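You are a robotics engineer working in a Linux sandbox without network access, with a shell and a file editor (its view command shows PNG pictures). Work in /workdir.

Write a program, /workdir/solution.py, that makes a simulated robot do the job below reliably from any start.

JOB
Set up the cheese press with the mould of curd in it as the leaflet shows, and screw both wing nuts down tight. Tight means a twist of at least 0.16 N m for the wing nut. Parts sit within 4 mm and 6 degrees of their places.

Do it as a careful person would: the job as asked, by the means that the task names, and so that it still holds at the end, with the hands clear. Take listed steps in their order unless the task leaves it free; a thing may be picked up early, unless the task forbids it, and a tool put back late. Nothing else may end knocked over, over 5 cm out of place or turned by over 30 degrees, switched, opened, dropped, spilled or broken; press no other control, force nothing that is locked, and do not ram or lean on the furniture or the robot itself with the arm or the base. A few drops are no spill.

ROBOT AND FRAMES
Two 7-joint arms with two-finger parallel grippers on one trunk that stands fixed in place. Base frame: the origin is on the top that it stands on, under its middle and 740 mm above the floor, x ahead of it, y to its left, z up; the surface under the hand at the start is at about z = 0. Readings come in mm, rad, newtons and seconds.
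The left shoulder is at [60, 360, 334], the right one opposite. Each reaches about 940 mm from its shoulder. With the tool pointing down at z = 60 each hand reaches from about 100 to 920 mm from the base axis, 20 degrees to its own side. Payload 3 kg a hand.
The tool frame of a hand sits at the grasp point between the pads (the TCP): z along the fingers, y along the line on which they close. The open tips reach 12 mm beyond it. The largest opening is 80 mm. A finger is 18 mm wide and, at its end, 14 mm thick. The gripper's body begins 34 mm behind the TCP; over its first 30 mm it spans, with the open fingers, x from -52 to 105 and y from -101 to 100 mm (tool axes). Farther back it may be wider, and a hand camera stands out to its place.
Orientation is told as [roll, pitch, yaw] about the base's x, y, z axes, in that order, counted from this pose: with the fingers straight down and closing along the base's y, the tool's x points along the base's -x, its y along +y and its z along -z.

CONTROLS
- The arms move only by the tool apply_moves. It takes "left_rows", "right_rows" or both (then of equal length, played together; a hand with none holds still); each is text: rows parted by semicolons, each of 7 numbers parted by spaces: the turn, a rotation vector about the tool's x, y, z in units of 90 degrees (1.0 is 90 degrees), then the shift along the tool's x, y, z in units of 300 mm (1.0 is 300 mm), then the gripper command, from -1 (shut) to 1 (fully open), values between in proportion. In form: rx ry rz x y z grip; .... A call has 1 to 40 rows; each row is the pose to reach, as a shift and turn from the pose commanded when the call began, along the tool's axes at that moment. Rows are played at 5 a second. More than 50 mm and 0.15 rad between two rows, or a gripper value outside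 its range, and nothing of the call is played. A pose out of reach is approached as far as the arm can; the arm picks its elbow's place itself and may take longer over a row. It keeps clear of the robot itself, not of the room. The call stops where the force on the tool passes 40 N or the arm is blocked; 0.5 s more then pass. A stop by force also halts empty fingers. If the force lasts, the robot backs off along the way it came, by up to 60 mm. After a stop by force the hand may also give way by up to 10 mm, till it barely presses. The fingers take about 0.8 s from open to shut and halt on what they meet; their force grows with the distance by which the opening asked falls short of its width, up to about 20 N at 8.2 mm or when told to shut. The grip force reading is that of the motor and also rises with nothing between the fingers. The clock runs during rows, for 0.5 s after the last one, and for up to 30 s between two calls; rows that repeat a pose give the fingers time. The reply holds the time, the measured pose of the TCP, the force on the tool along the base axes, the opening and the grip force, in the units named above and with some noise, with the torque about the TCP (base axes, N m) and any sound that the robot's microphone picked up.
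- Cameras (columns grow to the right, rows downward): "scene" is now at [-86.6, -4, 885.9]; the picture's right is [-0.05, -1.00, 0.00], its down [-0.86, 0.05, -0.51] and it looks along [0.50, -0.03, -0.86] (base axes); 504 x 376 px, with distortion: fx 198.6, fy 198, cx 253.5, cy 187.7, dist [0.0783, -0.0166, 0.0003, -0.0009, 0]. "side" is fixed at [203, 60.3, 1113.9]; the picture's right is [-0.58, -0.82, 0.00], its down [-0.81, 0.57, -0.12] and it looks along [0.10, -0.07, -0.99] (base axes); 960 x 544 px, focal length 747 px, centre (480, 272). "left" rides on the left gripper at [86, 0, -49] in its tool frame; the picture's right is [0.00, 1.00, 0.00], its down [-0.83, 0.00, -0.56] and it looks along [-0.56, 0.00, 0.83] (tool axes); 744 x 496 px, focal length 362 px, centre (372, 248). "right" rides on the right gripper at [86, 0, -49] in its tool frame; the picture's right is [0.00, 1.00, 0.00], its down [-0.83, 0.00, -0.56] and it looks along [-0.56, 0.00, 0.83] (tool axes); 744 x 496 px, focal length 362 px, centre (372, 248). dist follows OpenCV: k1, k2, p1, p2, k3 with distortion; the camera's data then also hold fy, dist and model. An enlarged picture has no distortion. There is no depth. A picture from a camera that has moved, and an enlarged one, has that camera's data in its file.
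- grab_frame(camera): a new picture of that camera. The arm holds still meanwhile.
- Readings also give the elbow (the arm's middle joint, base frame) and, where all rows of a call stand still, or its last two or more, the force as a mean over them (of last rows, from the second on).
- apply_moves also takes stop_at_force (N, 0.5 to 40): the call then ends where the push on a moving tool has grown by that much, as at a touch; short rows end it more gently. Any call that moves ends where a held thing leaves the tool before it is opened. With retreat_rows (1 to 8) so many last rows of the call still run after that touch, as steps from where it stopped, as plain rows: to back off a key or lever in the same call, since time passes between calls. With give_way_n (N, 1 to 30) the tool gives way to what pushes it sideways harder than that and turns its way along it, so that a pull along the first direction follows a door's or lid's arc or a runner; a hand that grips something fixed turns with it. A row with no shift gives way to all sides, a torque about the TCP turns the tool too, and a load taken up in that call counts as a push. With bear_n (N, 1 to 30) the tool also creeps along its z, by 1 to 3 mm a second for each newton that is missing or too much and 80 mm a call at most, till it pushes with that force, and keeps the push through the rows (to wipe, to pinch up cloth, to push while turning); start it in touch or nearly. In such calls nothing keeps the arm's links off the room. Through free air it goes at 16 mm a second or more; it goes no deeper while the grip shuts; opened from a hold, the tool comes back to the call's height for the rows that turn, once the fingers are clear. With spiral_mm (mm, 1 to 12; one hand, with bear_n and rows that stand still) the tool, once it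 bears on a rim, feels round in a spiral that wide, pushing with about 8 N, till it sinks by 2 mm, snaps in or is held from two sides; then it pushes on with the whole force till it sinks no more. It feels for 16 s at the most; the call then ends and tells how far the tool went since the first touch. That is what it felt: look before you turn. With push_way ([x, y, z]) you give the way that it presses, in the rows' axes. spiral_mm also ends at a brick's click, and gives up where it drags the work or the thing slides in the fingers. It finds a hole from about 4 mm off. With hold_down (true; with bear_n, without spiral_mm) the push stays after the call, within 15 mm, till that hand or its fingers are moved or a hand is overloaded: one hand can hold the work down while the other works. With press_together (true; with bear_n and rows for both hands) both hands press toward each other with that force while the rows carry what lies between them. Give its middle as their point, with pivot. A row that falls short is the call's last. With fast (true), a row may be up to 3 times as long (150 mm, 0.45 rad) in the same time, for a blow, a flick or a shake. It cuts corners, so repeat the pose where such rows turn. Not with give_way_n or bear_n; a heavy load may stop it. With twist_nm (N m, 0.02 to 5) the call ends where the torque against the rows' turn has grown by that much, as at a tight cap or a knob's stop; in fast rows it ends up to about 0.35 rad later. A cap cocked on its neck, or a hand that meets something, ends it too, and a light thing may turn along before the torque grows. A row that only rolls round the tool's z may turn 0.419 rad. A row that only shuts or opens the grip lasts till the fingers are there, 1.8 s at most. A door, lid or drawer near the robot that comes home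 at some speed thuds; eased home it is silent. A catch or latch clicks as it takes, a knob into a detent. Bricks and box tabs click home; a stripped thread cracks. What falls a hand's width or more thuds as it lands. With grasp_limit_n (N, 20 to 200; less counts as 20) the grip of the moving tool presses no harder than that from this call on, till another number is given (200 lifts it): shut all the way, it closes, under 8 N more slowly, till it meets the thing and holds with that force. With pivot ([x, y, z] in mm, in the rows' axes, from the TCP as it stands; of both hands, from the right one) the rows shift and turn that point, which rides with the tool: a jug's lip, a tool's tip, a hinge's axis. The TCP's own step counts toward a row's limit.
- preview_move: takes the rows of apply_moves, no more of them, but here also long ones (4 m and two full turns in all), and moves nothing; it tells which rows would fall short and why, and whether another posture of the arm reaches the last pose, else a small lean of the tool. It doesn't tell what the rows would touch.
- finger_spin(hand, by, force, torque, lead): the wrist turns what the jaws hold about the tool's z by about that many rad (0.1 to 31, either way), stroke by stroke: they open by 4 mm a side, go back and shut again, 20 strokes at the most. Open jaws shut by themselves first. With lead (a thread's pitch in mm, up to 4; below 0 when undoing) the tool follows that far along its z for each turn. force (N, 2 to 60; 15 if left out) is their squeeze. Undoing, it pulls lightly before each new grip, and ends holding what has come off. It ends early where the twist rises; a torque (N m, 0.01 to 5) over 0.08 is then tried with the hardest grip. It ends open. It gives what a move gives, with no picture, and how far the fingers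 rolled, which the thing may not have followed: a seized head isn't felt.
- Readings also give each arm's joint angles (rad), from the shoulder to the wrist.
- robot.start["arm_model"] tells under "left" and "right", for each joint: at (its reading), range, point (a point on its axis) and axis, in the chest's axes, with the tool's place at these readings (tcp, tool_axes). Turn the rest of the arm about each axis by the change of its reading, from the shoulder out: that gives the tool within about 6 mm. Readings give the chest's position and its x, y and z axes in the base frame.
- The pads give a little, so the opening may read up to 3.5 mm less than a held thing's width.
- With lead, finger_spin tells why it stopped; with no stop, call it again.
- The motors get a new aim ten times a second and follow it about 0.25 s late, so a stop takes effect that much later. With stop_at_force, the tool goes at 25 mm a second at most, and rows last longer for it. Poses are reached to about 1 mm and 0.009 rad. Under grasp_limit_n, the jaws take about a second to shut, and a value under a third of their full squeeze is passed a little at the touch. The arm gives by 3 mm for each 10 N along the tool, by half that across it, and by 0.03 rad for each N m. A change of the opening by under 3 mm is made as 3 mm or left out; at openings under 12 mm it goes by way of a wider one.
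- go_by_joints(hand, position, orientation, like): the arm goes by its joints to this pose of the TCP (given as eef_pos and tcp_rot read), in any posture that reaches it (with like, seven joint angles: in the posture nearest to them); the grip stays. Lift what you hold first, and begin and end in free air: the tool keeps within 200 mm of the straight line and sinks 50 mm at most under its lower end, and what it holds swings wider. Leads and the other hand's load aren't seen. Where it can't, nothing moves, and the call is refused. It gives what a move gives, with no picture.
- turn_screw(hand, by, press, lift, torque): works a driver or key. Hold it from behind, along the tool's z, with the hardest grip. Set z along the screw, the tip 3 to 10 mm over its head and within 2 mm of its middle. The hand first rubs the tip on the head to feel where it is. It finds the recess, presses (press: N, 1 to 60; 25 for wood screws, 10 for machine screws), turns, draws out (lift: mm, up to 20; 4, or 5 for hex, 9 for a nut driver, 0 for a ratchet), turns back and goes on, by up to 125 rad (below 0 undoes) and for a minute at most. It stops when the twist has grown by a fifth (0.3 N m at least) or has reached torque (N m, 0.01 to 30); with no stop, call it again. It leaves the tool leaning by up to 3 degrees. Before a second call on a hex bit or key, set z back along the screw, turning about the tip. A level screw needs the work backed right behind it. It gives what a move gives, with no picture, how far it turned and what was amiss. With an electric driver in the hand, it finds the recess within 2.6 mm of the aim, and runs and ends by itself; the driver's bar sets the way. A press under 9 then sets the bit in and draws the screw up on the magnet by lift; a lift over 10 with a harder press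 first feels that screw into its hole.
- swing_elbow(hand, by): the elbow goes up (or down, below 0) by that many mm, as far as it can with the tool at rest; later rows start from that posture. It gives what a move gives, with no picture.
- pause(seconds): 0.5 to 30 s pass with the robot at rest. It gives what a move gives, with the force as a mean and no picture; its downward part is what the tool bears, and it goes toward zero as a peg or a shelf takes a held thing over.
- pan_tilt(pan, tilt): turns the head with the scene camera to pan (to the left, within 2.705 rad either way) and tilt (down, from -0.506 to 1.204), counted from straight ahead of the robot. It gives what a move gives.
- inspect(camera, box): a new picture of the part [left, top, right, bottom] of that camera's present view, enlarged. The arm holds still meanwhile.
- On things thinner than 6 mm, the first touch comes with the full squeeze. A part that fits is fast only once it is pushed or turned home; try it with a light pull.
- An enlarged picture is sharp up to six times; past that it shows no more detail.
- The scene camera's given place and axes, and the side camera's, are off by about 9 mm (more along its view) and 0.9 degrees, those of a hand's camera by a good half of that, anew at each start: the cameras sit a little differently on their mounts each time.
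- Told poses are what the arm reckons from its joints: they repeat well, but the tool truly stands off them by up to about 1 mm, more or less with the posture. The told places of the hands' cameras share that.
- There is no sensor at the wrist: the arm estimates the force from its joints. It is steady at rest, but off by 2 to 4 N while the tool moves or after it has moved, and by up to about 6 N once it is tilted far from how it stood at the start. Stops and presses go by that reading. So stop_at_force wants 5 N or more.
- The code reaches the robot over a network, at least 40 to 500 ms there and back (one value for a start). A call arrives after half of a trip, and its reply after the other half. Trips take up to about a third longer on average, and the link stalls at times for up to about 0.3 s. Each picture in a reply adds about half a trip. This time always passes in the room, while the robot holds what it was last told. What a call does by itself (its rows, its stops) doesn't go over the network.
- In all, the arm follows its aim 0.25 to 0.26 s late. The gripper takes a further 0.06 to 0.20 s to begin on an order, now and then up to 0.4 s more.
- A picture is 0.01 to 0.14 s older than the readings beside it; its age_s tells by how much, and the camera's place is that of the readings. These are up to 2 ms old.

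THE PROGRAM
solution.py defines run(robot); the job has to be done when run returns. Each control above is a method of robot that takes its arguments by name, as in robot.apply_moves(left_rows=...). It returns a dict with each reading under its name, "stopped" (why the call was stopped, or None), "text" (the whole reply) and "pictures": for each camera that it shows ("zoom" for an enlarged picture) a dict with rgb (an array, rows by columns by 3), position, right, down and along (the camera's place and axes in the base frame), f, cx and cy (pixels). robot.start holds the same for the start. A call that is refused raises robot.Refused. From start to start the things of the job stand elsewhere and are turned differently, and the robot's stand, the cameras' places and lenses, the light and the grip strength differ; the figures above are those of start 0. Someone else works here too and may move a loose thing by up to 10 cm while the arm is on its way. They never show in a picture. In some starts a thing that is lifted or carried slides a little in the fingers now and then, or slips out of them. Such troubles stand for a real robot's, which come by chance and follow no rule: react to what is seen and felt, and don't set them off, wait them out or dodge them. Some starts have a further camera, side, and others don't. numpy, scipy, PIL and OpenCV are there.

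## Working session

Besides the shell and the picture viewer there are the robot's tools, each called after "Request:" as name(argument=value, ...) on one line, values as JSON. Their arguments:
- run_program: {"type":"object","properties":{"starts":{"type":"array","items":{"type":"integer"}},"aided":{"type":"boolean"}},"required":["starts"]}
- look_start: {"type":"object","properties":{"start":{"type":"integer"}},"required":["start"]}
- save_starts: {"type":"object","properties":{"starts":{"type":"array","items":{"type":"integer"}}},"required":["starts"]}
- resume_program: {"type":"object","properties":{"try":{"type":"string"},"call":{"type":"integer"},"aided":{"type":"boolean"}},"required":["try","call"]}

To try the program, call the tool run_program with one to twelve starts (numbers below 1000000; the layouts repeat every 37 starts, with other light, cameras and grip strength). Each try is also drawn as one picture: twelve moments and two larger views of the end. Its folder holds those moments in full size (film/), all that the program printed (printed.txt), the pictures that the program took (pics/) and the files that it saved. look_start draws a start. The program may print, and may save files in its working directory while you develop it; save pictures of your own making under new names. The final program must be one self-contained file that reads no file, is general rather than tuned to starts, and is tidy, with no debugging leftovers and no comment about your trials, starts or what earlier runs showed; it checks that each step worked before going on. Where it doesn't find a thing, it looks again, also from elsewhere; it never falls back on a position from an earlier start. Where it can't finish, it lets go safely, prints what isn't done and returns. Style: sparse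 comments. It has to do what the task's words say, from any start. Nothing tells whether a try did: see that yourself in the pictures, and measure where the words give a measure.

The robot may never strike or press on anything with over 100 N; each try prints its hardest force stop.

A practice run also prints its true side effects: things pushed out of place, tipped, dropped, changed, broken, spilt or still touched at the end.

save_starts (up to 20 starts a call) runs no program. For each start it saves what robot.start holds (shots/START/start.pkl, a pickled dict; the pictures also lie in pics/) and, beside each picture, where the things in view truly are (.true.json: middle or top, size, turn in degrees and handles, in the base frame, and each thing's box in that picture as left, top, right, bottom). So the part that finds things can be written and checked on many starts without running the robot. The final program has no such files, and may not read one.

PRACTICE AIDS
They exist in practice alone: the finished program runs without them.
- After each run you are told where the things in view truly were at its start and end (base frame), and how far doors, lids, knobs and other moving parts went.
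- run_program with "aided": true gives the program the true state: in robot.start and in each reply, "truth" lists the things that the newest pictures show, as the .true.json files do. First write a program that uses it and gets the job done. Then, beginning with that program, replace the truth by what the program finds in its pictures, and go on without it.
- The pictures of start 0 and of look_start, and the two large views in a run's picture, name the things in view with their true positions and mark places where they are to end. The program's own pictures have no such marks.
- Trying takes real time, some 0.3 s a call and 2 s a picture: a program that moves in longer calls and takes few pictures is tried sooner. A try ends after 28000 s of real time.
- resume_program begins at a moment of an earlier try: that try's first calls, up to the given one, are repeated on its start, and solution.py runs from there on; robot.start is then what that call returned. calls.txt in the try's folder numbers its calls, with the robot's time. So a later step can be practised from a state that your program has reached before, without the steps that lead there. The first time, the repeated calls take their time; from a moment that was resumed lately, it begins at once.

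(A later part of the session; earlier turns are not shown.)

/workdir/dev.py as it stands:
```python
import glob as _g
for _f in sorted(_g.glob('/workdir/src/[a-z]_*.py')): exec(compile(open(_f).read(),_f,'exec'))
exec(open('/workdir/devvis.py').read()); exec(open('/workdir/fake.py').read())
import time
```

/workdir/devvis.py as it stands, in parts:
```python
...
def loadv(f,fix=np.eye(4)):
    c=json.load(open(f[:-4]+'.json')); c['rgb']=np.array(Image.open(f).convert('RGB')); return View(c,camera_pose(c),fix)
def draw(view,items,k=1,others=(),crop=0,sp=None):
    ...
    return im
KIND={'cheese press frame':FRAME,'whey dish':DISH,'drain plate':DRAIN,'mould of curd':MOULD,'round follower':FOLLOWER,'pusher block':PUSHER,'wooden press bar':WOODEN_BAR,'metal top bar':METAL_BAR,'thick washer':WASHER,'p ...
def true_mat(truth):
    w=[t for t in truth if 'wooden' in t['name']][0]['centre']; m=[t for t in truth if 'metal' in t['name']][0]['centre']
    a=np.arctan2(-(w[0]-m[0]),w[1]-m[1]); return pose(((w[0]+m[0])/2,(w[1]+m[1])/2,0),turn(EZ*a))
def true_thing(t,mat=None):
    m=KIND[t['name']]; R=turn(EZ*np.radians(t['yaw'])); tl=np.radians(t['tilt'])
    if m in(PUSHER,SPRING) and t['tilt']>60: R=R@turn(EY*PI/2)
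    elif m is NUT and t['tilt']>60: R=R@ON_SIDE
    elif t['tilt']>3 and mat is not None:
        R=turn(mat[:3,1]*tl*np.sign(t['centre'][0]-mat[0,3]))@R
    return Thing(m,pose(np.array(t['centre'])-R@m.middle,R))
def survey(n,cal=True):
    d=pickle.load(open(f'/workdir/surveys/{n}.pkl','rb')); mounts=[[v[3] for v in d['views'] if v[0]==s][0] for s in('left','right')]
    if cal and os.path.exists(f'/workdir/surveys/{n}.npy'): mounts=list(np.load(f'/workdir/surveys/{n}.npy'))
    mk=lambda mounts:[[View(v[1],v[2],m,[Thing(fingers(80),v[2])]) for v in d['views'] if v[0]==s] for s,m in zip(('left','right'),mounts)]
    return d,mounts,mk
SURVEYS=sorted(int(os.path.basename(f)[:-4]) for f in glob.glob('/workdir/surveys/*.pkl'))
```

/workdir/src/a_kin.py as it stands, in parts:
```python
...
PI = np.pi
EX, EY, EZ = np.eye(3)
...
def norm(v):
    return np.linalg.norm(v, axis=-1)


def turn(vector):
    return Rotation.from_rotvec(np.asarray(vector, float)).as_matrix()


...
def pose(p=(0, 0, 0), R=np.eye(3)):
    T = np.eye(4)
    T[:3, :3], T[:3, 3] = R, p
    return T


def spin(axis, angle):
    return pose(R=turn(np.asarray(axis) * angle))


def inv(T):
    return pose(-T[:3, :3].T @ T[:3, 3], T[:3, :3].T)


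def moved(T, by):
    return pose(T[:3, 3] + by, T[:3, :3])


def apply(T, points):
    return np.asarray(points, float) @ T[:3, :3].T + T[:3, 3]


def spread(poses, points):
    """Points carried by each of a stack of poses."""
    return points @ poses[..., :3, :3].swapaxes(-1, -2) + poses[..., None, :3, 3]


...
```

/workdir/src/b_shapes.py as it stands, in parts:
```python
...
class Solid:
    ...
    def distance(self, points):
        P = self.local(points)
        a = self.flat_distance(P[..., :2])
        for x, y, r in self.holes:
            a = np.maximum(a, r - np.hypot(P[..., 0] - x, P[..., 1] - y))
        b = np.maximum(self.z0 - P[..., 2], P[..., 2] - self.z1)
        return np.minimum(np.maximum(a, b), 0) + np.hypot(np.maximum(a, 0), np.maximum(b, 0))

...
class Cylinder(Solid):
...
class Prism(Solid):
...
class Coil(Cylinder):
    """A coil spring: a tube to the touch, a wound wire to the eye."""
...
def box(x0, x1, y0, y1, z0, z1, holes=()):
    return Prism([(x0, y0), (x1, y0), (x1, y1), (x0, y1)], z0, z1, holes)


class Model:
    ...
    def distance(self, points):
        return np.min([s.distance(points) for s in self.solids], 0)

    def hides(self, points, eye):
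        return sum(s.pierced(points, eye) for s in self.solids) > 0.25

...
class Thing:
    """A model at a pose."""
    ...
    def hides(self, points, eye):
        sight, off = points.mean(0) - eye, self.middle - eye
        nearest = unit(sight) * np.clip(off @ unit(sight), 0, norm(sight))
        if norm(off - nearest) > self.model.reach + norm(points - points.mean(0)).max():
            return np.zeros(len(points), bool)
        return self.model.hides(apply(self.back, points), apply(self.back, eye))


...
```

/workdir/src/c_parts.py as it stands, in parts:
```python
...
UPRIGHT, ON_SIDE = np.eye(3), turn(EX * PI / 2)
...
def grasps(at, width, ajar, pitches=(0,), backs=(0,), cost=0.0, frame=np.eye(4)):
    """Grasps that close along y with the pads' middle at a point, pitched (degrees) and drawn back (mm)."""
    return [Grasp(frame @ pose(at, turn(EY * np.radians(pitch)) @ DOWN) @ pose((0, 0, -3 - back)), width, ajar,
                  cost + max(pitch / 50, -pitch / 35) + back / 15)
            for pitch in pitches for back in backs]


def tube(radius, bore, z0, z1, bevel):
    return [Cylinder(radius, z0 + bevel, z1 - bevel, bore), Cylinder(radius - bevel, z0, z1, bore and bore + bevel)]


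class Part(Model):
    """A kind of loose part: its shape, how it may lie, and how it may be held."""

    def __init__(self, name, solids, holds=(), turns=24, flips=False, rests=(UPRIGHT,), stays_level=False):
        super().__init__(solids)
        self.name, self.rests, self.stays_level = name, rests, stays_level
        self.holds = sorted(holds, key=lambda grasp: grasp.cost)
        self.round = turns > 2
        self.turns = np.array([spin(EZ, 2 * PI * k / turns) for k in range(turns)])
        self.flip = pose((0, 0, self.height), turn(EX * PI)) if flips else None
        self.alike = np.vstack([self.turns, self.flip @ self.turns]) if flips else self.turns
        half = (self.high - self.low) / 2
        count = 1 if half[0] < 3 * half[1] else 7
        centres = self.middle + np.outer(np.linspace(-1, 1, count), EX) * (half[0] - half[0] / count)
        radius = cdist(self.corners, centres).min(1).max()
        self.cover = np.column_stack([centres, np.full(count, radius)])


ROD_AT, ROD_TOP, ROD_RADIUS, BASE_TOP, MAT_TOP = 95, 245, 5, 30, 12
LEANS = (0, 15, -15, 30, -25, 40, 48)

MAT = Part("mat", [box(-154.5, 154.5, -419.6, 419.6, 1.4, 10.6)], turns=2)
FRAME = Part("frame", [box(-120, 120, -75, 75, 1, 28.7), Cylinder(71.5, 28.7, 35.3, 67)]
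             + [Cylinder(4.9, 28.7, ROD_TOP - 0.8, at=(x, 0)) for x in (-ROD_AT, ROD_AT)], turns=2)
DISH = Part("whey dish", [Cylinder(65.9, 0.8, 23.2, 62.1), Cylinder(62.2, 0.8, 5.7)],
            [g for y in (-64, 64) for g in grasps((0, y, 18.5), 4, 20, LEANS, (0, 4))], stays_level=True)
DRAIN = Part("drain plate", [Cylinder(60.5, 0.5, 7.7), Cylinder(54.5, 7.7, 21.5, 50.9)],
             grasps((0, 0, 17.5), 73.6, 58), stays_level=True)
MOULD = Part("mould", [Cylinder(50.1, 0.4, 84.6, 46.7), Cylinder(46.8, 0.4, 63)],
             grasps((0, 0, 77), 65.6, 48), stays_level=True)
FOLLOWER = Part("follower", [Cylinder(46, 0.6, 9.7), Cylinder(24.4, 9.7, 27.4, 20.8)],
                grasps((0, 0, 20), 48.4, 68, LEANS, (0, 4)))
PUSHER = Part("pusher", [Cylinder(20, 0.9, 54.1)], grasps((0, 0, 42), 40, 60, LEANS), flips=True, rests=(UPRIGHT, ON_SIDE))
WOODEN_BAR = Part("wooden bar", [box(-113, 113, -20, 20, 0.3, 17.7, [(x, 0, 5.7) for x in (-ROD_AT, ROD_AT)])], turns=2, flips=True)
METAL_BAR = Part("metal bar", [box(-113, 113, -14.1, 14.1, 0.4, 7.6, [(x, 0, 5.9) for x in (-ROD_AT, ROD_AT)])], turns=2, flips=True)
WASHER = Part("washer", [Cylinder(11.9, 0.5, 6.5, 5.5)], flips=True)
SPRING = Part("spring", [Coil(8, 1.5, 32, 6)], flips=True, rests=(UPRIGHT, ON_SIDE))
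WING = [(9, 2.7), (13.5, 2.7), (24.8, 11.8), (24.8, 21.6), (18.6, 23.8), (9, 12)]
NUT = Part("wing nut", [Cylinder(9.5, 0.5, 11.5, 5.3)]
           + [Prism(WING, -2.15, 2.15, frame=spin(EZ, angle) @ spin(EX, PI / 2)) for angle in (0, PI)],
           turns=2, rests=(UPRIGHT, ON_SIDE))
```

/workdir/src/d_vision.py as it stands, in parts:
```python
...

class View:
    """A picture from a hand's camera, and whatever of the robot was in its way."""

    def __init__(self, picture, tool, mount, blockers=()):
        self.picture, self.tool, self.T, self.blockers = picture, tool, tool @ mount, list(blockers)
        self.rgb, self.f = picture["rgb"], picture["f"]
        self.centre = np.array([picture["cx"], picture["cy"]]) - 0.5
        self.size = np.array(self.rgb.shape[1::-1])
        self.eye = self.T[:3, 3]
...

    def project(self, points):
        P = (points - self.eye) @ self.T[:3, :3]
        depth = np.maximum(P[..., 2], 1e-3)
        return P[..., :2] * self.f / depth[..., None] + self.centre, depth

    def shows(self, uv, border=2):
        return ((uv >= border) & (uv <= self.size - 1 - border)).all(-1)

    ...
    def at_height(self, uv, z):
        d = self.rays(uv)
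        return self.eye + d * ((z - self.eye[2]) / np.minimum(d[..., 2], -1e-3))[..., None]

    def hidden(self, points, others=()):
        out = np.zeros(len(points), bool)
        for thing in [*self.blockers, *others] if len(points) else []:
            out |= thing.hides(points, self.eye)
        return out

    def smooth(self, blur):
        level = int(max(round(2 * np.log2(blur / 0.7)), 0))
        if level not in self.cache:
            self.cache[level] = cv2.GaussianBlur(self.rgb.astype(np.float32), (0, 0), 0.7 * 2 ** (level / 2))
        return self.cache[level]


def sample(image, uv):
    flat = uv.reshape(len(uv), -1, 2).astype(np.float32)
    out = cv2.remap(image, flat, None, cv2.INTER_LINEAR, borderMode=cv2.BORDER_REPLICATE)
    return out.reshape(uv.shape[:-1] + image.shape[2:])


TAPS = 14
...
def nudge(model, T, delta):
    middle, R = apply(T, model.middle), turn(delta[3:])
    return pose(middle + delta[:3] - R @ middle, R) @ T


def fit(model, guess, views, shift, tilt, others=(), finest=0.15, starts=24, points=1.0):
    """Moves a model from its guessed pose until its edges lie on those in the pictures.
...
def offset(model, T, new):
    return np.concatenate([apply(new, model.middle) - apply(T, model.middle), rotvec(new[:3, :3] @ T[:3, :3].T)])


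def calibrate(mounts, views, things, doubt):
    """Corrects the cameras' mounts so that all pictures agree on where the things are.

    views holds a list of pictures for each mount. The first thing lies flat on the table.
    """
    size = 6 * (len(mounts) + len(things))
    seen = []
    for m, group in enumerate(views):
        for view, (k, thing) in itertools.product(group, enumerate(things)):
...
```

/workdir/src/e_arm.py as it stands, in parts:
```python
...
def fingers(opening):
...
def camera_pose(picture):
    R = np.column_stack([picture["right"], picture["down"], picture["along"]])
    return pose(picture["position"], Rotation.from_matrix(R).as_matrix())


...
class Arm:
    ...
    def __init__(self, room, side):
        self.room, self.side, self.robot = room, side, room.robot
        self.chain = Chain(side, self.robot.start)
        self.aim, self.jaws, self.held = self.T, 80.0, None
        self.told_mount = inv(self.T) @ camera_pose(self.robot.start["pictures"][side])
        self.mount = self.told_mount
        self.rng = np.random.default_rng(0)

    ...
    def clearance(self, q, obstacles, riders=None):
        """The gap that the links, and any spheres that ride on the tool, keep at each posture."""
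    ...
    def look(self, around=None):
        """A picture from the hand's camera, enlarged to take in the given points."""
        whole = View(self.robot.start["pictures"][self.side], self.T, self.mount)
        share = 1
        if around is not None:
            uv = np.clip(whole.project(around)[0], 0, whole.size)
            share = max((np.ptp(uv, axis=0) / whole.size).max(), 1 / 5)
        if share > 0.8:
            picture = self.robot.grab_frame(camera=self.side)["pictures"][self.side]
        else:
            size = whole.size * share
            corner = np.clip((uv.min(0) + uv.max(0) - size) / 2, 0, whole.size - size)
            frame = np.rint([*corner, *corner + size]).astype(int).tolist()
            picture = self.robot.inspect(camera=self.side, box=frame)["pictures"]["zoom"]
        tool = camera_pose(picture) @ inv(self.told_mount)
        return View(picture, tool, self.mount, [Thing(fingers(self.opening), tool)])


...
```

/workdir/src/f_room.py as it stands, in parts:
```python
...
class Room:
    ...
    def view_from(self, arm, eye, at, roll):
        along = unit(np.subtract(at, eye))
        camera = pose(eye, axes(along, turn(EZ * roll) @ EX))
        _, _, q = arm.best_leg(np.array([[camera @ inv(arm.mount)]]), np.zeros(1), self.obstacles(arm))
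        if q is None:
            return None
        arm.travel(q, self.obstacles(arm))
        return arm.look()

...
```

View /workdir/v/a.png

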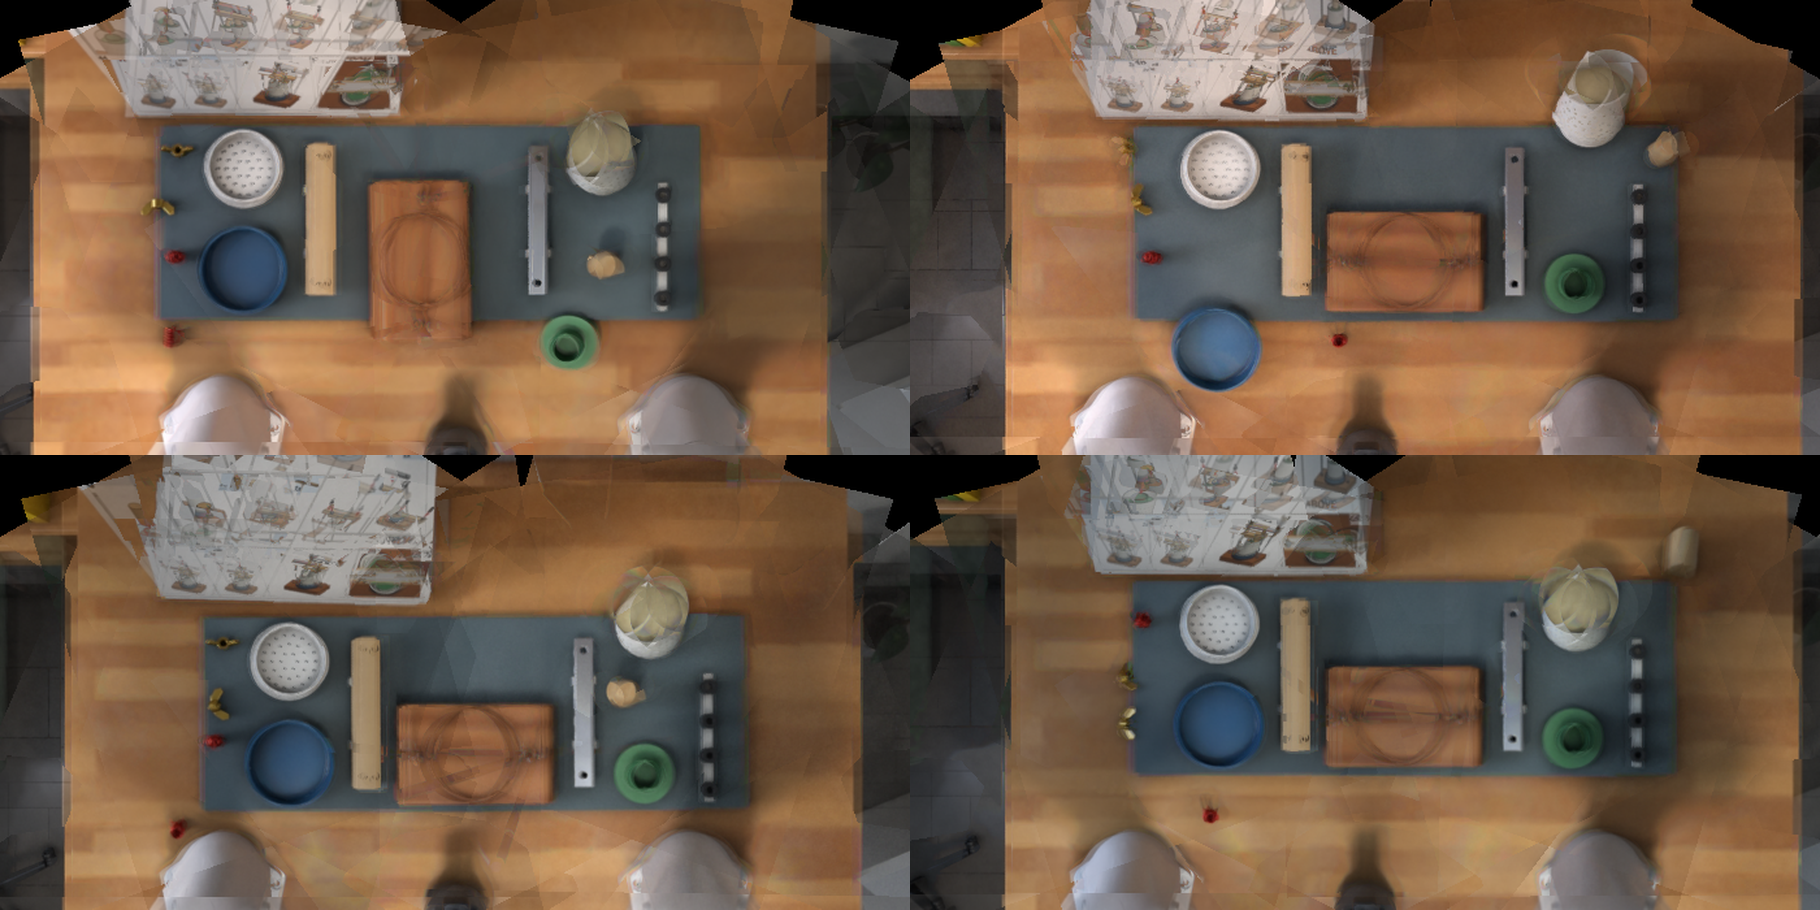

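```bash
cd /workdir; cat > /tmp/c.py <<'EOF'
exec(open('dev.py').read())
from collections import defaultdict
def feat(c): l=np.log(c+4.); return np.stack([l[...,0]-l[...,1],l[...,2]-l[...,1],l[...,1]],-1)
ST=defaultdict(list); ALL=defaultdict(list)
for n in SURVEYS:
    d,m,mk=survey(n); M=true_mat(d['truth']); th=[true_thing(t,M) for t in d['truth'] if t['tilt']<15 or t['name']!='wing nut']; mat=Thing(MAT,M)
    for g in mk(m):
        S=defaultdict(list)
        for v in g:
            uv=np.stack(np.meshgrid(np.arange(1,744,3.),np.arange(1,496,3.)),-1).reshape(-1,2); P=v.at_height(uv,0); ok=~v.hidden(P)&(P[:,0]>130)&(P[:,0]<M[0,3]+170)&(abs(P[:,1])<560); uv,P=uv[ok],P[ok]
            c=feat(sample(v.smooth(.7),uv[:,None])[:,0]); hits=np.array([t.model.hides(apply(t.back,P),apply(t.back,v.eye)) for t in th]); onmat=mat.hides(P,v.eye)
            for t,h in zip(th,hits):
                S[t.model.name+('' if t.model not in(NUT,PUSHER) or t.low[2]>9 else '_t')].append(c[h&(hits.sum(0)==1)])
            S['mat'].append(c[onmat&~hits.any(0)]); S['table'].append(c[~onmat&~hits.any(0)])
        S={k:np.concatenate(a) for k,a in S.items()}; ref=np.median(S['mat'],0); ST['ref'].append(ref)
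        for k,a in S.items():
            if len(a)>10: ST[k].append(np.median(a,0)-ref); ALL[k].append(a[np.random.choice(len(a),300)]-ref)
for k,a in ST.items():
    a=np.array(a); b=np.concatenate(ALL[k]) if k in ALL else a; print(f'{k:12s}',np.median(a,0).round(2),'sd of medians',a.std(0).round(2),'px 16/84',np.percentile(b,16,0).round(2),np.percentile(b,84,0).round(2))
import matplotlib; matplotlib.use('Agg'); import matplotlib.pyplot as plt
f,ax=plt.subplots(1,2,figsize=(17,8))
for k,a in ALL.items():
    a=np.concatenate(a); a=a[np.random.choice(len(a),500)]
    mk_='x' if list(ALL).index(k)>=10 else '.'
    ax[0].plot(a[:,0],a[:,1],mk_,ms=3,label=k); ax[1].plot(a[:,0],a[:,2],mk_,ms=3)
ax[0].legend(markerscale=4); ax[0].set_xlim(-.7,1.6); ax[1].set_xlim(-.7,1.6); ax[0].set_ylim(-1.5,.6); plt.tight_layout(); plt.savefig('v/a.png',dpi=90)
EOF
python3 /tmp/c.py
```

```text
ref          [-0.13  0.06  4.37] sd of medians [0.04 0.03 0.08] px 16/84 [-0.16  0.03  4.24] [-0.08  0.08  4.42]
frame        [ 0.53 -0.41  0.18] sd of medians [0.03 0.06 0.1 ] px 16/84 [ 0.43 -0.5  -0.14] [ 0.58 -0.25  0.35]
whey dish    [-0.23  0.22  0.06] sd of medians [0.03 0.02 0.12] px 16/84 [-0.39  0.16 -0.57] [-0.11  0.29  0.32]
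drain plate  [ 0.13 -0.06  0.75] sd of medians [0.01 0.01 0.31] px 16/84 [ 0.12 -0.1   0.13] [ 0.16 -0.04  0.95]
mould        [ 0.14 -0.09  0.59] sd of medians [0.02 0.06 0.18] px 16/84 [ 0.11 -0.29  0.24] [ 0.2  -0.02  0.91]
follower     [-0.3  -0.35  0.27] sd of medians [0.05 0.03 0.14] px 16/84 [-0.38 -0.41 -0.26] [-0.19 -0.3   0.46]
wooden bar   [ 0.29 -0.31  0.67] sd of medians [0.01 0.03 0.08] px 16/84 [ 0.26 -0.37  0.35] [ 0.33 -0.24  0.78]
metal bar    [ 0.11 -0.02  0.38] sd of medians [0.01 0.01 0.15] px 16/84 [ 0.07 -0.04  0.14] [0.13 0.02 0.67]
washer       [ 0.1  -0.01 -0.59] sd of medians [0.01 0.01 0.16] px 16/84 [ 0.06 -0.04 -0.88] [ 0.12  0.03 -0.32]
spring       [ 1.27 -0.15 -0.89] sd of medians [0.22 0.09 0.28] px 16/84 [ 0.82 -0.36 -1.51] [ 1.61 -0.01 -0.15]
wing nut     [ 0.29 -0.62 -0.13] sd of medians [0.01 0.02 0.08] px 16/84 [ 0.19 -0.83 -0.62] [ 0.36 -0.39  0.32]
mat          [0. 0. 0.] sd of medians [0. 0. 0.] px 16/84 [-0.02 -0.03 -0.25] [0.04 0.03 0.18]
table        [ 0.44 -0.44  0.29] sd of medians [0.01 0.01 0.14] px 16/84 [ 0.37 -0.49 -0.09] [ 0.49 -0.32  0.54]
pusher       [ 0.29 -0.32  0.56] sd of medians [0.01 0.02 0.11] px 16/84 [ 0.27 -0.37  0.22] [ 0.33 -0.27  0.66]
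wing nut_t   [ 0.43 -0.81 -0.27] sd of medians [0. 0. 0.] px 16/84 [ 0.32 -1.15 -0.93] [ 0.62 -0.58  0.15]
pusher_t     [ 0.36 -0.38 -0.04] sd of medians [0. 0. 0.] px 16/84 [ 0.31 -0.51 -0.64] [ 0.51 -0.32  0.17]Traceback (most recent call last):
  File "/tmp/c.py", line 20, in <module>
    import matplotlib; matplotlib.use('Agg'); import matplotlib.pyplot as plt
    ^^^^^^^^^^^^^^^^^
ModuleNotFoundError: No module named 'matplotlib'
```

```bash
cd /workdir; python3 - <<'EOF'
s=open('src/d_vision.py').read()
a=s.index('class View:'); b=s.index('    def project(self')
s='''

# ---------------------------------------------------------------- pictures

# Hue (degrees), saturation and lightness beside the mat's, then the spread across the hue, along it and in lightness.
COLOURS = {"mat": (162, 0.13, 0, 0.035, 0.05, 0.3), "table": (-51, 0.5, 0.2, 0.035, 0.11, 0.4),
           "red wood": (-41, 0.53, 0.1, 0.04, 0.13, 0.35), "pale wood": (-57, 0.33, 0.5, 0.03, 0.06, 0.35),
           "brass": (-73, 0.68, -0.15, 0.09, 0.25, 0.55), "curd": (-80, 0.27, 0.5, 0.035, 0.06, 0.3),
           "blue": (143, 0.44, 0, 0.05, 0.14, 0.4), "green": (-144, 0.5, 0.1, 0.06, 0.13, 0.4),
           "red": (-6, 1.15, -0.8, 0.17, 0.4, 0.7), "white": (0, 0, 0.8, 0.035, 0.035, 0.3),
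           "steel": (100, 0.02, 0.35, 0.035, 0.035, 0.3), "black": (120, 0.03, -0.65, 0.04, 0.04, 0.3)}
GREY = np.array([0.12, -0.04, 0])
TONE_LOW, TONE_STEP, TONE_BINS = np.array([-0.9, -1.6, -2.2]), np.array([0.02, 0.02, 0.15]), (140, 115, 25)


def tones(rgb):
    red, green, blue = np.moveaxis(np.log(rgb + np.float32(4)), -1, 0)
    return np.stack([red - green, blue - green, green], -1)


def colour_tables():
    """For each colour, the chance that a pixel of a given tone shows it."""
    tone = np.indices(TONE_BINS).reshape(3, -1).T * TONE_STEP + TONE_LOW - GREY
    density = {}
    for name, (hue, saturation, lightness, across, along, light) in COLOURS.items():
        miss = (tone @ turn(EZ * np.radians(hue)) - (saturation, 0, lightness)) / (along, across, light)
        density[name] = (1 + (miss ** 2).sum(1) / 8) ** -5.5 / (along * across * light)
    total = sum(density.values()) + 1
    return {name: (value / total).astype(np.float32) for name, value in density.items()}


COLOUR_TABLES = colour_tables()


class Camera:
    """Where a camera sits on its hand, and in what tone it shows the mat."""

    def __init__(self, mount):
        self.told = self.mount = mount
        self.tint = np.array([-0.13, 0.06, 4.37])


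class View:
    """A picture from a hand's camera, and whatever of the hand was in its way."""

    def __init__(self, picture, tool, camera, blockers=()):
        self.picture, self.tool, self.camera, self.blockers = picture, tool, camera, list(blockers)
        self.rgb, self.f = picture["rgb"], picture["f"]
        self.centre = np.array([picture["cx"], picture["cy"]]) - 0.5
        self.size = np.array(self.rgb.shape[1::-1])
        self.cache = {}

    @property
    def T(self):
        return self.tool @ self.camera.mount

    @property
    def eye(self):
        return self.T[:3, 3]

'''+s[b:]
s=s.replace('''def sample(image, uv):
    flat = uv.reshape(len(uv), -1, 2).astype(np.float32)
    out = cv2.remap(image, flat, None, cv2.INTER_LINEAR, borderMode=cv2.BORDER_REPLICATE)
    return out.reshape(uv.shape[:-1] + image.shape[2:])

''','''    def likeness(self, colour):
        """Two layers: how well each pixel matches the colour, and whether it counts."""
        key = (colour, *self.camera.tint)
        if key not in self.cache:
            bins = np.rint((tones(self.smooth(0.7)) - self.camera.tint - TONE_LOW) / TONE_STEP).astype(int)
            match = COLOUR_TABLES[colour][np.ravel_multi_index(np.moveaxis(bins, -1, 0), TONE_BINS, "clip")]
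            clear = np.full(match.shape, 255, np.uint8)
            for thing in self.blockers:
                for solid in thing.model.solids:
                    uv = np.clip(self.project(apply(thing.T, solid.corners()))[0], -2e4, 2e4)
                    cv2.fillConvexPoly(clear, cv2.convexHull(uv.astype(np.int32)), 0)
            self.cache[key] = np.dstack([(match * clear).astype(np.uint8), clear])
        return self.cache[key]


def sample(image, uv, border=cv2.BORDER_REPLICATE):
    flat = np.clip(uv.reshape(len(uv), -1, 2), -1e4, 1e4).astype(np.float32)
    return cv2.remap(image, flat, None, cv2.INTER_LINEAR, borderMode=border).reshape(uv.shape[:-1] + image.shape[2:])


def share(colour, points, views):
    """How far the pictures agree that each point has the colour."""
    total = sum(sample(view.likeness(colour), view.project(points)[0], cv2.BORDER_CONSTANT) / np.float32(255)
                for view in views)
    return total[..., 0] / np.maximum(total[..., 1], 0.5)


# ------------------------------------------------------------ edge fitting
''')
a=s.index('def calibrate(')
s=s[:a]+'''def calibrate(cameras, views, things, doubt):
    """Corrects the cameras' mounts so that all pictures agree on the things, and tells where those then are.

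    The first thing lies flat on the table.
    """
    size = 6 * (len(cameras) + len(things))
    seen = []
    for view, (k, thing) in itertools.product(views, enumerate(things)):
        found = fit(thing.model, thing.T, [view], doubt, doubt / 400, things[:k] + things[k + 1:], finest=0.4)
        if found.support > 0.35 and found.count > 30:
            R, A, m = view.T[:3, :3], np.zeros((6, size)), 6 * cameras.index(view.camera)
            A[:3, m:m + 3] = A[3:, m + 3:m + 6] = -R
            A[:3, m + 3:m + 6] = np.cross(thing.middle - view.eye, R, axis=0)
            A[:, 6 * (len(cameras) + k):][:, :6] = np.eye(6)
            slack = np.diag([0.4] * 3 + [0.002] * 3) ** 2
            firmness = np.linalg.solve(np.eye(6) + found.firmness @ slack, found.firmness)
            seen.append((A, firmness, offset(thing.model, thing.T, found.T)))
    prior = np.array([6, 6, 6, 0.015, 0.015, 0.015] * len(cameras)
                     + [30, 30, 0.1, 1e-4, 1e-4, 0.1] + [30, 30, 30, 0.2, 0.2, 0.2] * (len(things) - 1)) ** -2.0
    x = np.zeros(size)
    for tolerance in (1e4, 300, 30, 8, 8, 8):
        H, g = np.diag(prior), np.zeros(size)
        for A, firmness, d in seen:
            weight = 1 / (1 + (d - A @ x) @ firmness @ (d - A @ x) / tolerance)
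            H, g = H + weight * A.T @ firmness @ A, g + weight * A.T @ firmness @ d
        x = np.linalg.solve(H, g)
    x = x.reshape(-1, 6)
    for camera, d in zip(cameras, x):
        camera.mount = camera.mount @ pose(d[:3], turn(d[3:]))
    return [Thing(thing.model, nudge(thing.model, thing.T, d)) for thing, d in zip(things, x[len(cameras):])]


# ----------------------------------------------------------------- finding

TABLE_TOP = np.array([[70, -680], [720, 680]])


def ground(mat, points):
    """The height of the table or the mat under some points."""
    if mat is None:
        return np.zeros(points.shape[:-1])
    return MAT_TOP * (abs(apply(mat.back, points)[..., :2]) < MAT.high[:2]).all(-1)


def set_down(part, R, places, mat):
    """Poses at which the part, turned by R, rests with its middle over the places."""
    T = np.tile(np.eye(4), (len(places), 1, 1))
    T[:, :3, :3] = R
    T[:, :2, 3] = places[:, :2] - (T[:, :3, :3] @ part.middle)[:, :2]
    corners = spread(T, part.corners)
    T[:, 2, 3] = (ground(mat, corners) - corners[..., 2]).max(1) + part.low[2]
    return T


def attitudes(part):
    """The ways in which a part may lie, close enough together to search by."""
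    count = int(2 * PI * part.reach / (3 + part.reach / 30)) // 2 * 2
    found = []
    for rest in part.rests:
        upright = rest[2, 2] > 0.99
        steps = 1 if upright and part.round else count // 2 if upright or part.round else count
        found += [turn(EZ * 2 * PI * k / count) @ rest for k in range(steps)]
    return np.array(found)


def likely_places(part, views, mat, bounds, obstacles, count):
    """Where the colours, seen from above, best match the part's footprint: pairs of place and attitude."""
    cell = np.clip(part.reach / 14, 2, 8)
    border = part.reach + 2 * cell
    grid = np.stack(np.meshgrid(*[np.arange(a - border, b + border, cell) for a, b in bounds.T], [0],
                                indexing="ij"), -1)[:, :, 0]
    grid[..., 2] = ground(mat, grid) + part.level
    match = share(part.colour, grid, views).astype(np.float32)
    half, turned = int(border / cell), attitudes(part)
    scores = []
    for R in turned:
        inside = np.zeros((2 * half + 1,) * 2, np.uint8)
        for solid in part.solids:
            outline = ((solid.corners() - part.middle) @ R.T)[:, 1::-1] / cell + half
            cv2.fillConvexPoly(inside, cv2.convexHull(np.rint(outline * 16).astype(np.int32)), 1, shift=4)
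        around = cv2.dilate(inside, np.ones((7, 7), np.uint8)) - cv2.dilate(inside, np.ones((3, 3), np.uint8))
        scores.append(cv2.filter2D(match, -1, inside / inside.sum() - 0.8 * around / around.sum()))
    score, best, found = np.max(scores, 0), np.argmax(scores, 0), []
    score[((grid[..., :2] < bounds[0]) | (grid[..., :2] > bounds[1])).any(-1)] = 0
    while len(found) < count and score.max() > max([0.04] + [0.3 * f[0] for f in found]):
        peak = np.unravel_index(np.argmax(score), score.shape)
        if clearance(obstacles, grid[peak][None], 0) > 4:
            found.append((score[peak], grid[peak], turned[best[peak]]))
        score[norm(grid[..., :2] - grid[peak][:2]) < min(part.reach, 60)] = 0
    return [f[1:] for f in found]


def likely_poses(part, place, views, mat):
    """Poses near a place at which the part's body falls on its colour in all pictures."""
    rng, turned = np.random.default_rng(2), attitudes(part)
    T = set_down(part, turned, np.tile(place, (len(turned), 1)), mat)
    for scatter, keep in ((4, 24), (3, 16), (2, 12), (1.2, 12), (0.7, 12)):
        step = rng.normal(size=(len(T), 60, 6)) * scatter * np.repeat([1, 0.8 / part.reach], 3)
        step[:, 0] = 0
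        R = turn(step[..., 3:].reshape(-1, 3)).reshape(len(T), -1, 3, 3) @ T[:, None, :3, :3]
        tried = np.tile(T[:, None], (1, 60, 1, 1))
        tried[..., :3, :3] = R
        tried[..., :3, 3] = spread(T, part.middle[None]) + step[..., :3] - R @ part.middle
        score = share(part.colour, spread(tried, part.body), views).mean(-1)
        order = np.argsort(-score.max(1))[:keep]
        T = tried[order, score.argmax(1)[order]]
    found = []
    for candidate in T:
        if all(part.apart(candidate, other) > 6 for other in found):
            found.append(candidate)
    return found[:3]


def trust(thing, views):
    """How well a fit's edges and colour agree with the pictures."""
    return thing.support * np.sqrt(share(thing.model.colour, apply(thing.T, thing.model.body)[None], views).mean())


def find(part, views, mat, count=1, bounds=TABLE_TOP, others=(), doubt=0):
    """Up to so many parts of a kind that lie loose within the bounds, the surest first."""
    found = []
    for place, R in likely_places(part, views, mat, bounds, others, count + 2):
        if len(part.rests) > 1:
            guesses = likely_poses(part, place, views, mat)
        else:
            guesses = [moved(set_down(part, R, place[None], mat)[0], EZ * part.raised)]
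        shift = 2 + part.reach / 25 + doubt
        tilt = np.minimum((0.1, 0.1, 0.1), (part.tilt, part.tilt, shift / part.reach))
        fits = [fit(part, T, views, shift, tilt, others, finest=0.3 + doubt / 4) for T in guesses]
        found.append(max(fits, key=lambda thing: trust(thing, views)))
    kept = []
    for thing in sorted(found, key=lambda thing: -trust(thing, views)):
        if trust(thing, views) > 0.15 and all(norm(thing.middle - k.middle) > 15 for k in kept):
            kept.append(thing)
    return kept[:count]
'''
open('src/d_vision.py','w').write(s)

s=open('src/c_parts.py').read()
a=s.index('def tube(')
s=s[:a]+'''class Part(Model):
    """A kind of loose part: its shape and colour, how it may lie, and how it may be held."""

    def __init__(self, name, colour, solids, holds=(), turns=24, flips=False, rests=(UPRIGHT,), raised=0, tilt=0.1,
                 body=None, stays_level=False):
        super().__init__(solids)
        self.name, self.colour, self.rests, self.raised, self.tilt = name, colour, rests, raised, tilt
        self.holds, self.stays_level = sorted(holds, key=lambda grasp: grasp.cost), stays_level
        self.round = turns > 2
        self.turns = np.array([spin(EZ, 2 * PI * k / turns) for k in range(turns)])
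        self.flip = pose((0, 0, self.height), turn(EX * PI)) if flips else None
        self.alike = np.vstack([self.turns, self.flip @ self.turns]) if flips else self.turns
        half = (self.high - self.low) / 2
        count = 1 if half[0] < 3 * half[1] else 7
        centres = self.middle + np.outer(np.linspace(-1, 1, count), EX) * (half[0] - half[0] / count)
        self.cover = np.column_stack([centres, np.full(count, cdist(self.corners, centres).min(1).max())])
        points = np.random.default_rng(0).uniform(self.low, self.high, (2000, 3))
        self.body = points[(body or self).distance(points) < 0][:90]
        self.level = self.body[:, 2].mean() + raised

    def apart(self, A, B):
        """How far any point of the part has to go from one pose to another that looks the same."""
        if self.round:
            ends = np.outer((self.middle[2] - self.reach, self.middle[2] + self.reach), EZ)
        else:
            ends = self.corners
        return norm(spread(A @ self.alike, ends) - apply(B, ends)).max(1).min()


ROD_AT, ROD_TOP, ROD_RADIUS, BASE_TOP, MAT_TOP = 95, 245, 5, 30, 12
LEANS = (0, 15, -15, 30, -25, 40, 48)


def bar(half_width, z0, z1, bore):
    return [box(-113, 113, -half_width, half_width, z0, z1, [(x, 0, bore) for x in (-ROD_AT, ROD_AT)])]


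MAT = Part("mat", "mat", [box(-154.5, 154.5, -419.6, 419.6, 1.4, 10.6)], turns=2, tilt=1e-4)
FRAME = Part("frame", "red wood", [box(-120, 120, -75, 75, 1, 28.7), Cylinder(71.5, 28.7, 35.3, 67)]
             + [Cylinder(4.9, 28.7, ROD_TOP - 0.8, at=(x, 0)) for x in (-ROD_AT, ROD_AT)], turns=2, tilt=0.02)
DISH = Part("whey dish", "blue", [Cylinder(65.9, 0.8, 23.2, 62.1), Cylinder(62.2, 0.8, 5.7)],
            [g for y in (-64, 64) for g in grasps((0, y, 18.5), 4, 20, LEANS, (0, 4))], stays_level=True)
DRAIN = Part("drain plate", "white", [Cylinder(60.5, 0.5, 7.7), Cylinder(54.5, 7.7, 21.5, 50.9)],
             grasps((0, 0, 17.5), 73.6, 58), stays_level=True)
MOULD = Part("mould", "curd", [Cylinder(50.1, 0.4, 84.6, 46.7), Cylinder(46.8, 0.4, 63)],
             grasps((0, 0, 77), 65.6, 48), body=Cylinder(38, 58, 68), stays_level=True)
FOLLOWER = Part("follower", "green", [Cylinder(46, 0.6, 9.7), Cylinder(24.4, 9.7, 27.4, 20.8)],
                grasps((0, 0, 20), 48.4, 68, LEANS, (0, 4)))
PUSHER = Part("pusher", "pale wood", [Cylinder(20, 0.9, 54.1)], grasps((0, 0, 42), 40, 60, LEANS),
              flips=True, rests=(UPRIGHT, ON_SIDE))
WOODEN_BAR = Part("wooden bar", "pale wood", bar(20, 0.3, 17.7, 5.7), turns=2, flips=True, raised=7, tilt=0.05)
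METAL_BAR = Part("metal bar", "steel", bar(14.1, 0.4, 7.6, 5.9), turns=2, flips=True, raised=7, tilt=0.05)
WASHER = Part("washer", "black", [Cylinder(11.9, 0.5, 6.5, 5.5)], flips=True, raised=6, tilt=0.05)
SPRING = Part("spring", "red", [Coil(8, 1.5, 32, 6)], flips=True, rests=(UPRIGHT, ON_SIDE))
WING = [(9, 2.7), (13.5, 2.7), (24.8, 11.8), (24.8, 21.6), (18.6, 23.8), (9, 12)]
NUT = Part("wing nut", "brass", [Cylinder(9.5, 0.5, 11.5, 5.3)]
           + [Prism(WING, -2.15, 2.15, frame=spin(EZ, angle) @ spin(EX, PI / 2)) for angle in (0, PI)],
           turns=2, rests=(UPRIGHT, turn(EX * PI), turn(EX * 2.4), *[turn(EY * a) @ ON_SIDE for a in (0, 0.37, -0.37)]))
'''
open('src/c_parts.py','w').write(s)
s=open('src/e_arm.py').read()
s=s.replace('''        self.told_mount = inv(self.T) @ camera_pose(self.robot.start["pictures"][side])
        self.mount = self.told_mount
''','''        self.camera = Camera(inv(self.T) @ camera_pose(self.robot.start["pictures"][side]))
''').replace("self.T, self.mount)","self.T, self.camera)").replace("inv(self.told_mount)","inv(self.camera.told)").replace("tool, self.mount,","tool, self.camera,")
open('src/e_arm.py','w').write(s)
s=open('src/f_room.py').read().replace("inv(arm.mount)","inv(arm.camera.mount)"); open('src/f_room.py','w').write(s)
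s=open('devvis.py').read()
s=s.replace("return View(c,camera_pose(c),fix)","return View(c,camera_pose(c),Camera(fix))")
a=s.index('def survey(')
s=s[:a]+'''def survey(n,cal=True):
    d=pickle.load(open(f'/workdir/surveys/{n}.pkl','rb')); cams={s:Camera([v[3] for v in d['views'] if v[0]==s][0]) for s in('left','right')}
    if cal and os.path.exists(f'/workdir/surveys/{n}.npy'):
        for c,m in zip(cams.values(),np.load(f'/workdir/surveys/{n}.npy')): c.mount=m
    return d,list(cams.values()),[View(v[1],v[2],cams[v[0]],[Thing(fingers(80),v[2])]) for v in d['views']]
SURVEYS=sorted(int(os.path.basename(f)[:-4]) for f in glob.glob('/workdir/surveys/*.pkl'))
'''
open('devvis.py','w').write(s)
EOF
cat > /tmp/t.py <<'EOF'
exec(open('dev.py').read())
def balance(cams,views,mat):
    P=apply(mat.T,np.stack(np.meshgrid(np.arange(-140,141,10),np.arange(-400,401,10),[12]),-1).reshape(-1,3))
    for c in cams:
        t=[]
        for v in views:
            if v.camera is c:
                uv=v.project(P)[0]; t.append(tones(sample(v.smooth(.7),uv[v.shows(uv)][:,None])[:,0]))
        t=np.concatenate(t)
        for tol in (.15,.08,.05): c.tint=np.median(t[norm((t-c.tint)*(1,1,.15))<tol],0)
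for n in [int(a) for a in sys.argv[1:]] or SURVEYS:
    t0=time.time(); d,cams,V=survey(n,False); M=true_mat(d['truth']); true=[true_thing(t,M) for t in d['truth']]
    mat=find(MAT,V,None,doubt=5)[0]; balance(cams,V,mat); stand=[]
    things=[mat]
    for p in (FRAME,DISH,DRAIN,FOLLOWER,WOODEN_BAR): things+=find(p,V,mat,others=things[1:],doubt=4)
    for doubt in (8,2): things=calibrate(cams,V,things,doubt)
    mat=things[0]; t1=time.time(); print(n,'mat',(mat.T-M)[:3,3].round(1),[(inv(m)@c.mount)[:3,3].round(1) for m,c in zip(np.load(f'surveys/{n}.npy'),cams)],round(t1-t0,1))
    got=[]; line=''
    for p,k in ((FRAME,1),(MOULD,1),(DISH,1),(DRAIN,1),(FOLLOWER,1),(WOODEN_BAR,1),(METAL_BAR,1),(PUSHER,1),(WASHER,4),(SPRING,2),(NUT,2)):
        f=find(p,V,mat,k+1,others=got); got+=f[:k]; line+=f' | {p.name[:4]}'
        for i,g in enumerate(f):
            e=min(norm(g.middle-t.middle) for t in true if t.model is p); line+=(f' {trust(g,V):.2f}/{e:.1f}' if i<k else f' ({trust(g,V):.2f})')+('!!' if e>3 and i<k else '')
        if len(f)<k: line+=' MISSING'
    print(line,round(time.time()-t1,1))
EOF
python3 /tmp/t.py
```

```text
37 mat [-0.2  1.1 -0.5] [array([-0.4, -0.1, -0.3]), array([-0.4, -0.4,  0.4])] 2.8
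 | fram 0.48/1.1 | moul 0.65/0.9 | whey 0.64/1.4 | drai 0.55/1.2 | foll 0.69/0.9 | wood 0.76/0.9 (0.35) | meta 0.49/1.1 (0.26) | push 0.67/1.6 | wash 0.52/1.6 0.51/1.7 0.49/1.5 0.47/1.5 | spri 0.38/0.8 0.28/0.9 | wing 0.51/1.3 0.46/1.3 8.5
38 mat [ 1.1  1.1 -2.3] [array([-0.3, -0.9,  1.4]), array([ 0.9, -1.1,  1.2])] 2.5
 | fram 0.43/2.7 | moul 0.65/2.3 | whey 0.66/2.4 | drai 0.52/1.2 | foll 0.65/2.3 | wood 0.71/1.8 (0.35) | meta 0.51/2.6 (0.27) | push 0.67/2.7 | wash 0.58/3.2!! 0.55/2.8 0.54/3.0!! 0.50/3.2!! | spri 0.32/1.8 0.22/2.4 | wing 0.42/0.8 0.38/1.8 (0.16) 8.6
39 mat [-0.1  0.4 -4.6] [array([-0.2,  0.8,  3. ]), array([-0.2,  0.8,  3.1])] 2.7
 | fram 0.43/3.4!! | moul 0.58/2.6 | whey 0.61/2.9 | drai 0.51/2.1 | foll 0.60/1.9 | wood 0.68/2.8 (0.33) | meta 0.46/1.8 (0.26) | push 0.61/2.7 | wash 0.52/3.3!! 0.48/3.1!! 0.43/3.3!! 0.42/3.3!! (0.15) | spri 0.35/2.6 0.31/0.9 | wing 0.35/1.8 0.33/2.7 8.8
41 mat [-0.1 -1.3  8.3] [array([ 0.4, -2.5, -6.5]), array([ 1.8, -1.2, -7.5])] 2.5
 | fram 0.44/5.5!! | moul 0.48/6.7!! | whey 0.59/4.7!! | drai 0.49/5.4!! | foll 0.61/5.9!! | wood 0.67/5.4!! (0.32) | meta 0.43/5.7!! (0.25) | push 0.50/6.6!! | wash 0.47/5.2!! 0.41/5.6!! 0.32/5.2!! 0.30/5.4!! (0.16) | spri 0.35/3.7!! 0.31/4.2!! | wing 0.44/4.0!! 0.38/3.5!! 8.2
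43 mat [ 0.3 -0.5 -5.5] [array([-0.3, -0.1,  4. ]), array([-1.7, -1.2,  5.1])] 2.4
 | fram 0.47/4.7!! | moul 0.44/3.8!! | whey 0.57/3.5!! | drai 0.45/3.2!! | foll 0.32/5.6!! | wood 0.67/3.8!! (0.31) | meta 0.47/4.6!! (0.24) | push 0.40/3.1!! | wash 0.48/3.9!! 0.47/3.6!! 0.45/4.8!! 0.45/4.8!! | spri 0.29/4.6!! 0.27/4.5!! | wing 0.39/3.5!! 0.37/3.4!! 8.0
47 mat [-1.4 -1.8  9.7] [array([ 0.8, -1.7, -7.7]), array([ 0.1, -0.2, -9. ])] 2.5
 | fram 0.39/6.2!! | moul MISSING | whey 0.49/6.0!! | drai 0.43/4.1!! | foll 0.45/4.4!! | wood 0.61/6.4!! (0.30) | meta 0.47/7.5!! (0.24) | push 0.51/8.2!! (0.18) | wash 0.33/8.1!! 0.33/7.9!! 0.31/6.7!! 0.31/7.6!! | spri 0.37/5.4!! 0.26/5.4!! | wing 0.39/3.5!! 0.39/3.5!! (0.20) 8.5
49 mat [-0.9  0.1  1.6] [array([-0.1,  1.1, -2.1]), array([-0.9,  0.2, -2.3])] 2.5
 | fram 0.47/1.8 | moul 0.61/1.9 | whey 0.67/1.9 | drai 0.56/2.0 | foll 0.65/2.0 | wood 0.71/2.0 (0.34) | meta 0.39/1.9 (0.25) | push 0.69/1.7 (0.18) | wash 0.51/1.4 0.50/1.4 0.47/1.8 0.44/1.5 | spri 0.35/2.2 0.27/0.7 | wing 0.45/1.3 0.41/0.8 8.4
50 mat [ 0.2  0.3 -5.8] [array([-0.2,  0.6,  3.6]), array([-0.3,  0.7,  3.7])] 2.5
 | fram 0.47/3.8!! | moul 0.57/3.4!! | whey 0.49/2.8 | drai 0.51/3.0!! | foll 0.59/2.5 | wood 0.71/3.6!! (0.34) | meta 0.50/3.5!! (0.24) | push 0.49/2.6 | wash 0.51/3.3!! 0.49/3.7!! 0.47/3.1!! 0.46/3.4!! | spri 0.41/2.7 0.35/2.3 | wing 0.48/2.9 0.26/4.8!! (0.18) 9.3
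63 mat [-0.8 -0.8 -0.9] [array([-0. ,  0.2,  0.3]), array([0.4, 0.1, 0.1])] 2.5
 | fram 0.44/1.4 | moul 0.62/1.3 | whey 0.67/1.2 | drai 0.59/1.1 | foll 0.60/1.7 | wood 0.70/0.8 (0.34) | meta 0.41/0.9 (0.26) | push 0.73/1.1 | wash 0.48/1.3 0.43/2.0 0.43/2.0 0.41/1.0 | spri 0.34/2.0 0.25/0.7 | wing 0.45/1.3 0.41/1.5 8.1
71 mat [-0.3  0.3 -0.8] [array([0.1, 0.3, 0.1]), array([-0.3,  0.4, -0.1])] 2.5
 | fram 0.46/0.8 | moul 0.54/0.5 | whey 0.71/0.7 | drai 0.57/0.2 | foll 0.61/0.5 | wood 0.70/0.3 (0.34) | meta 0.44/0.8 (0.23) | push 0.52/0.8 | wash 0.43/1.1 0.42/1.6 0.41/0.6 0.41/0.5 | spri 0.30/0.5 0.27/2.3 | wing 0.34/1.1 0.33/0.5 8.3
```

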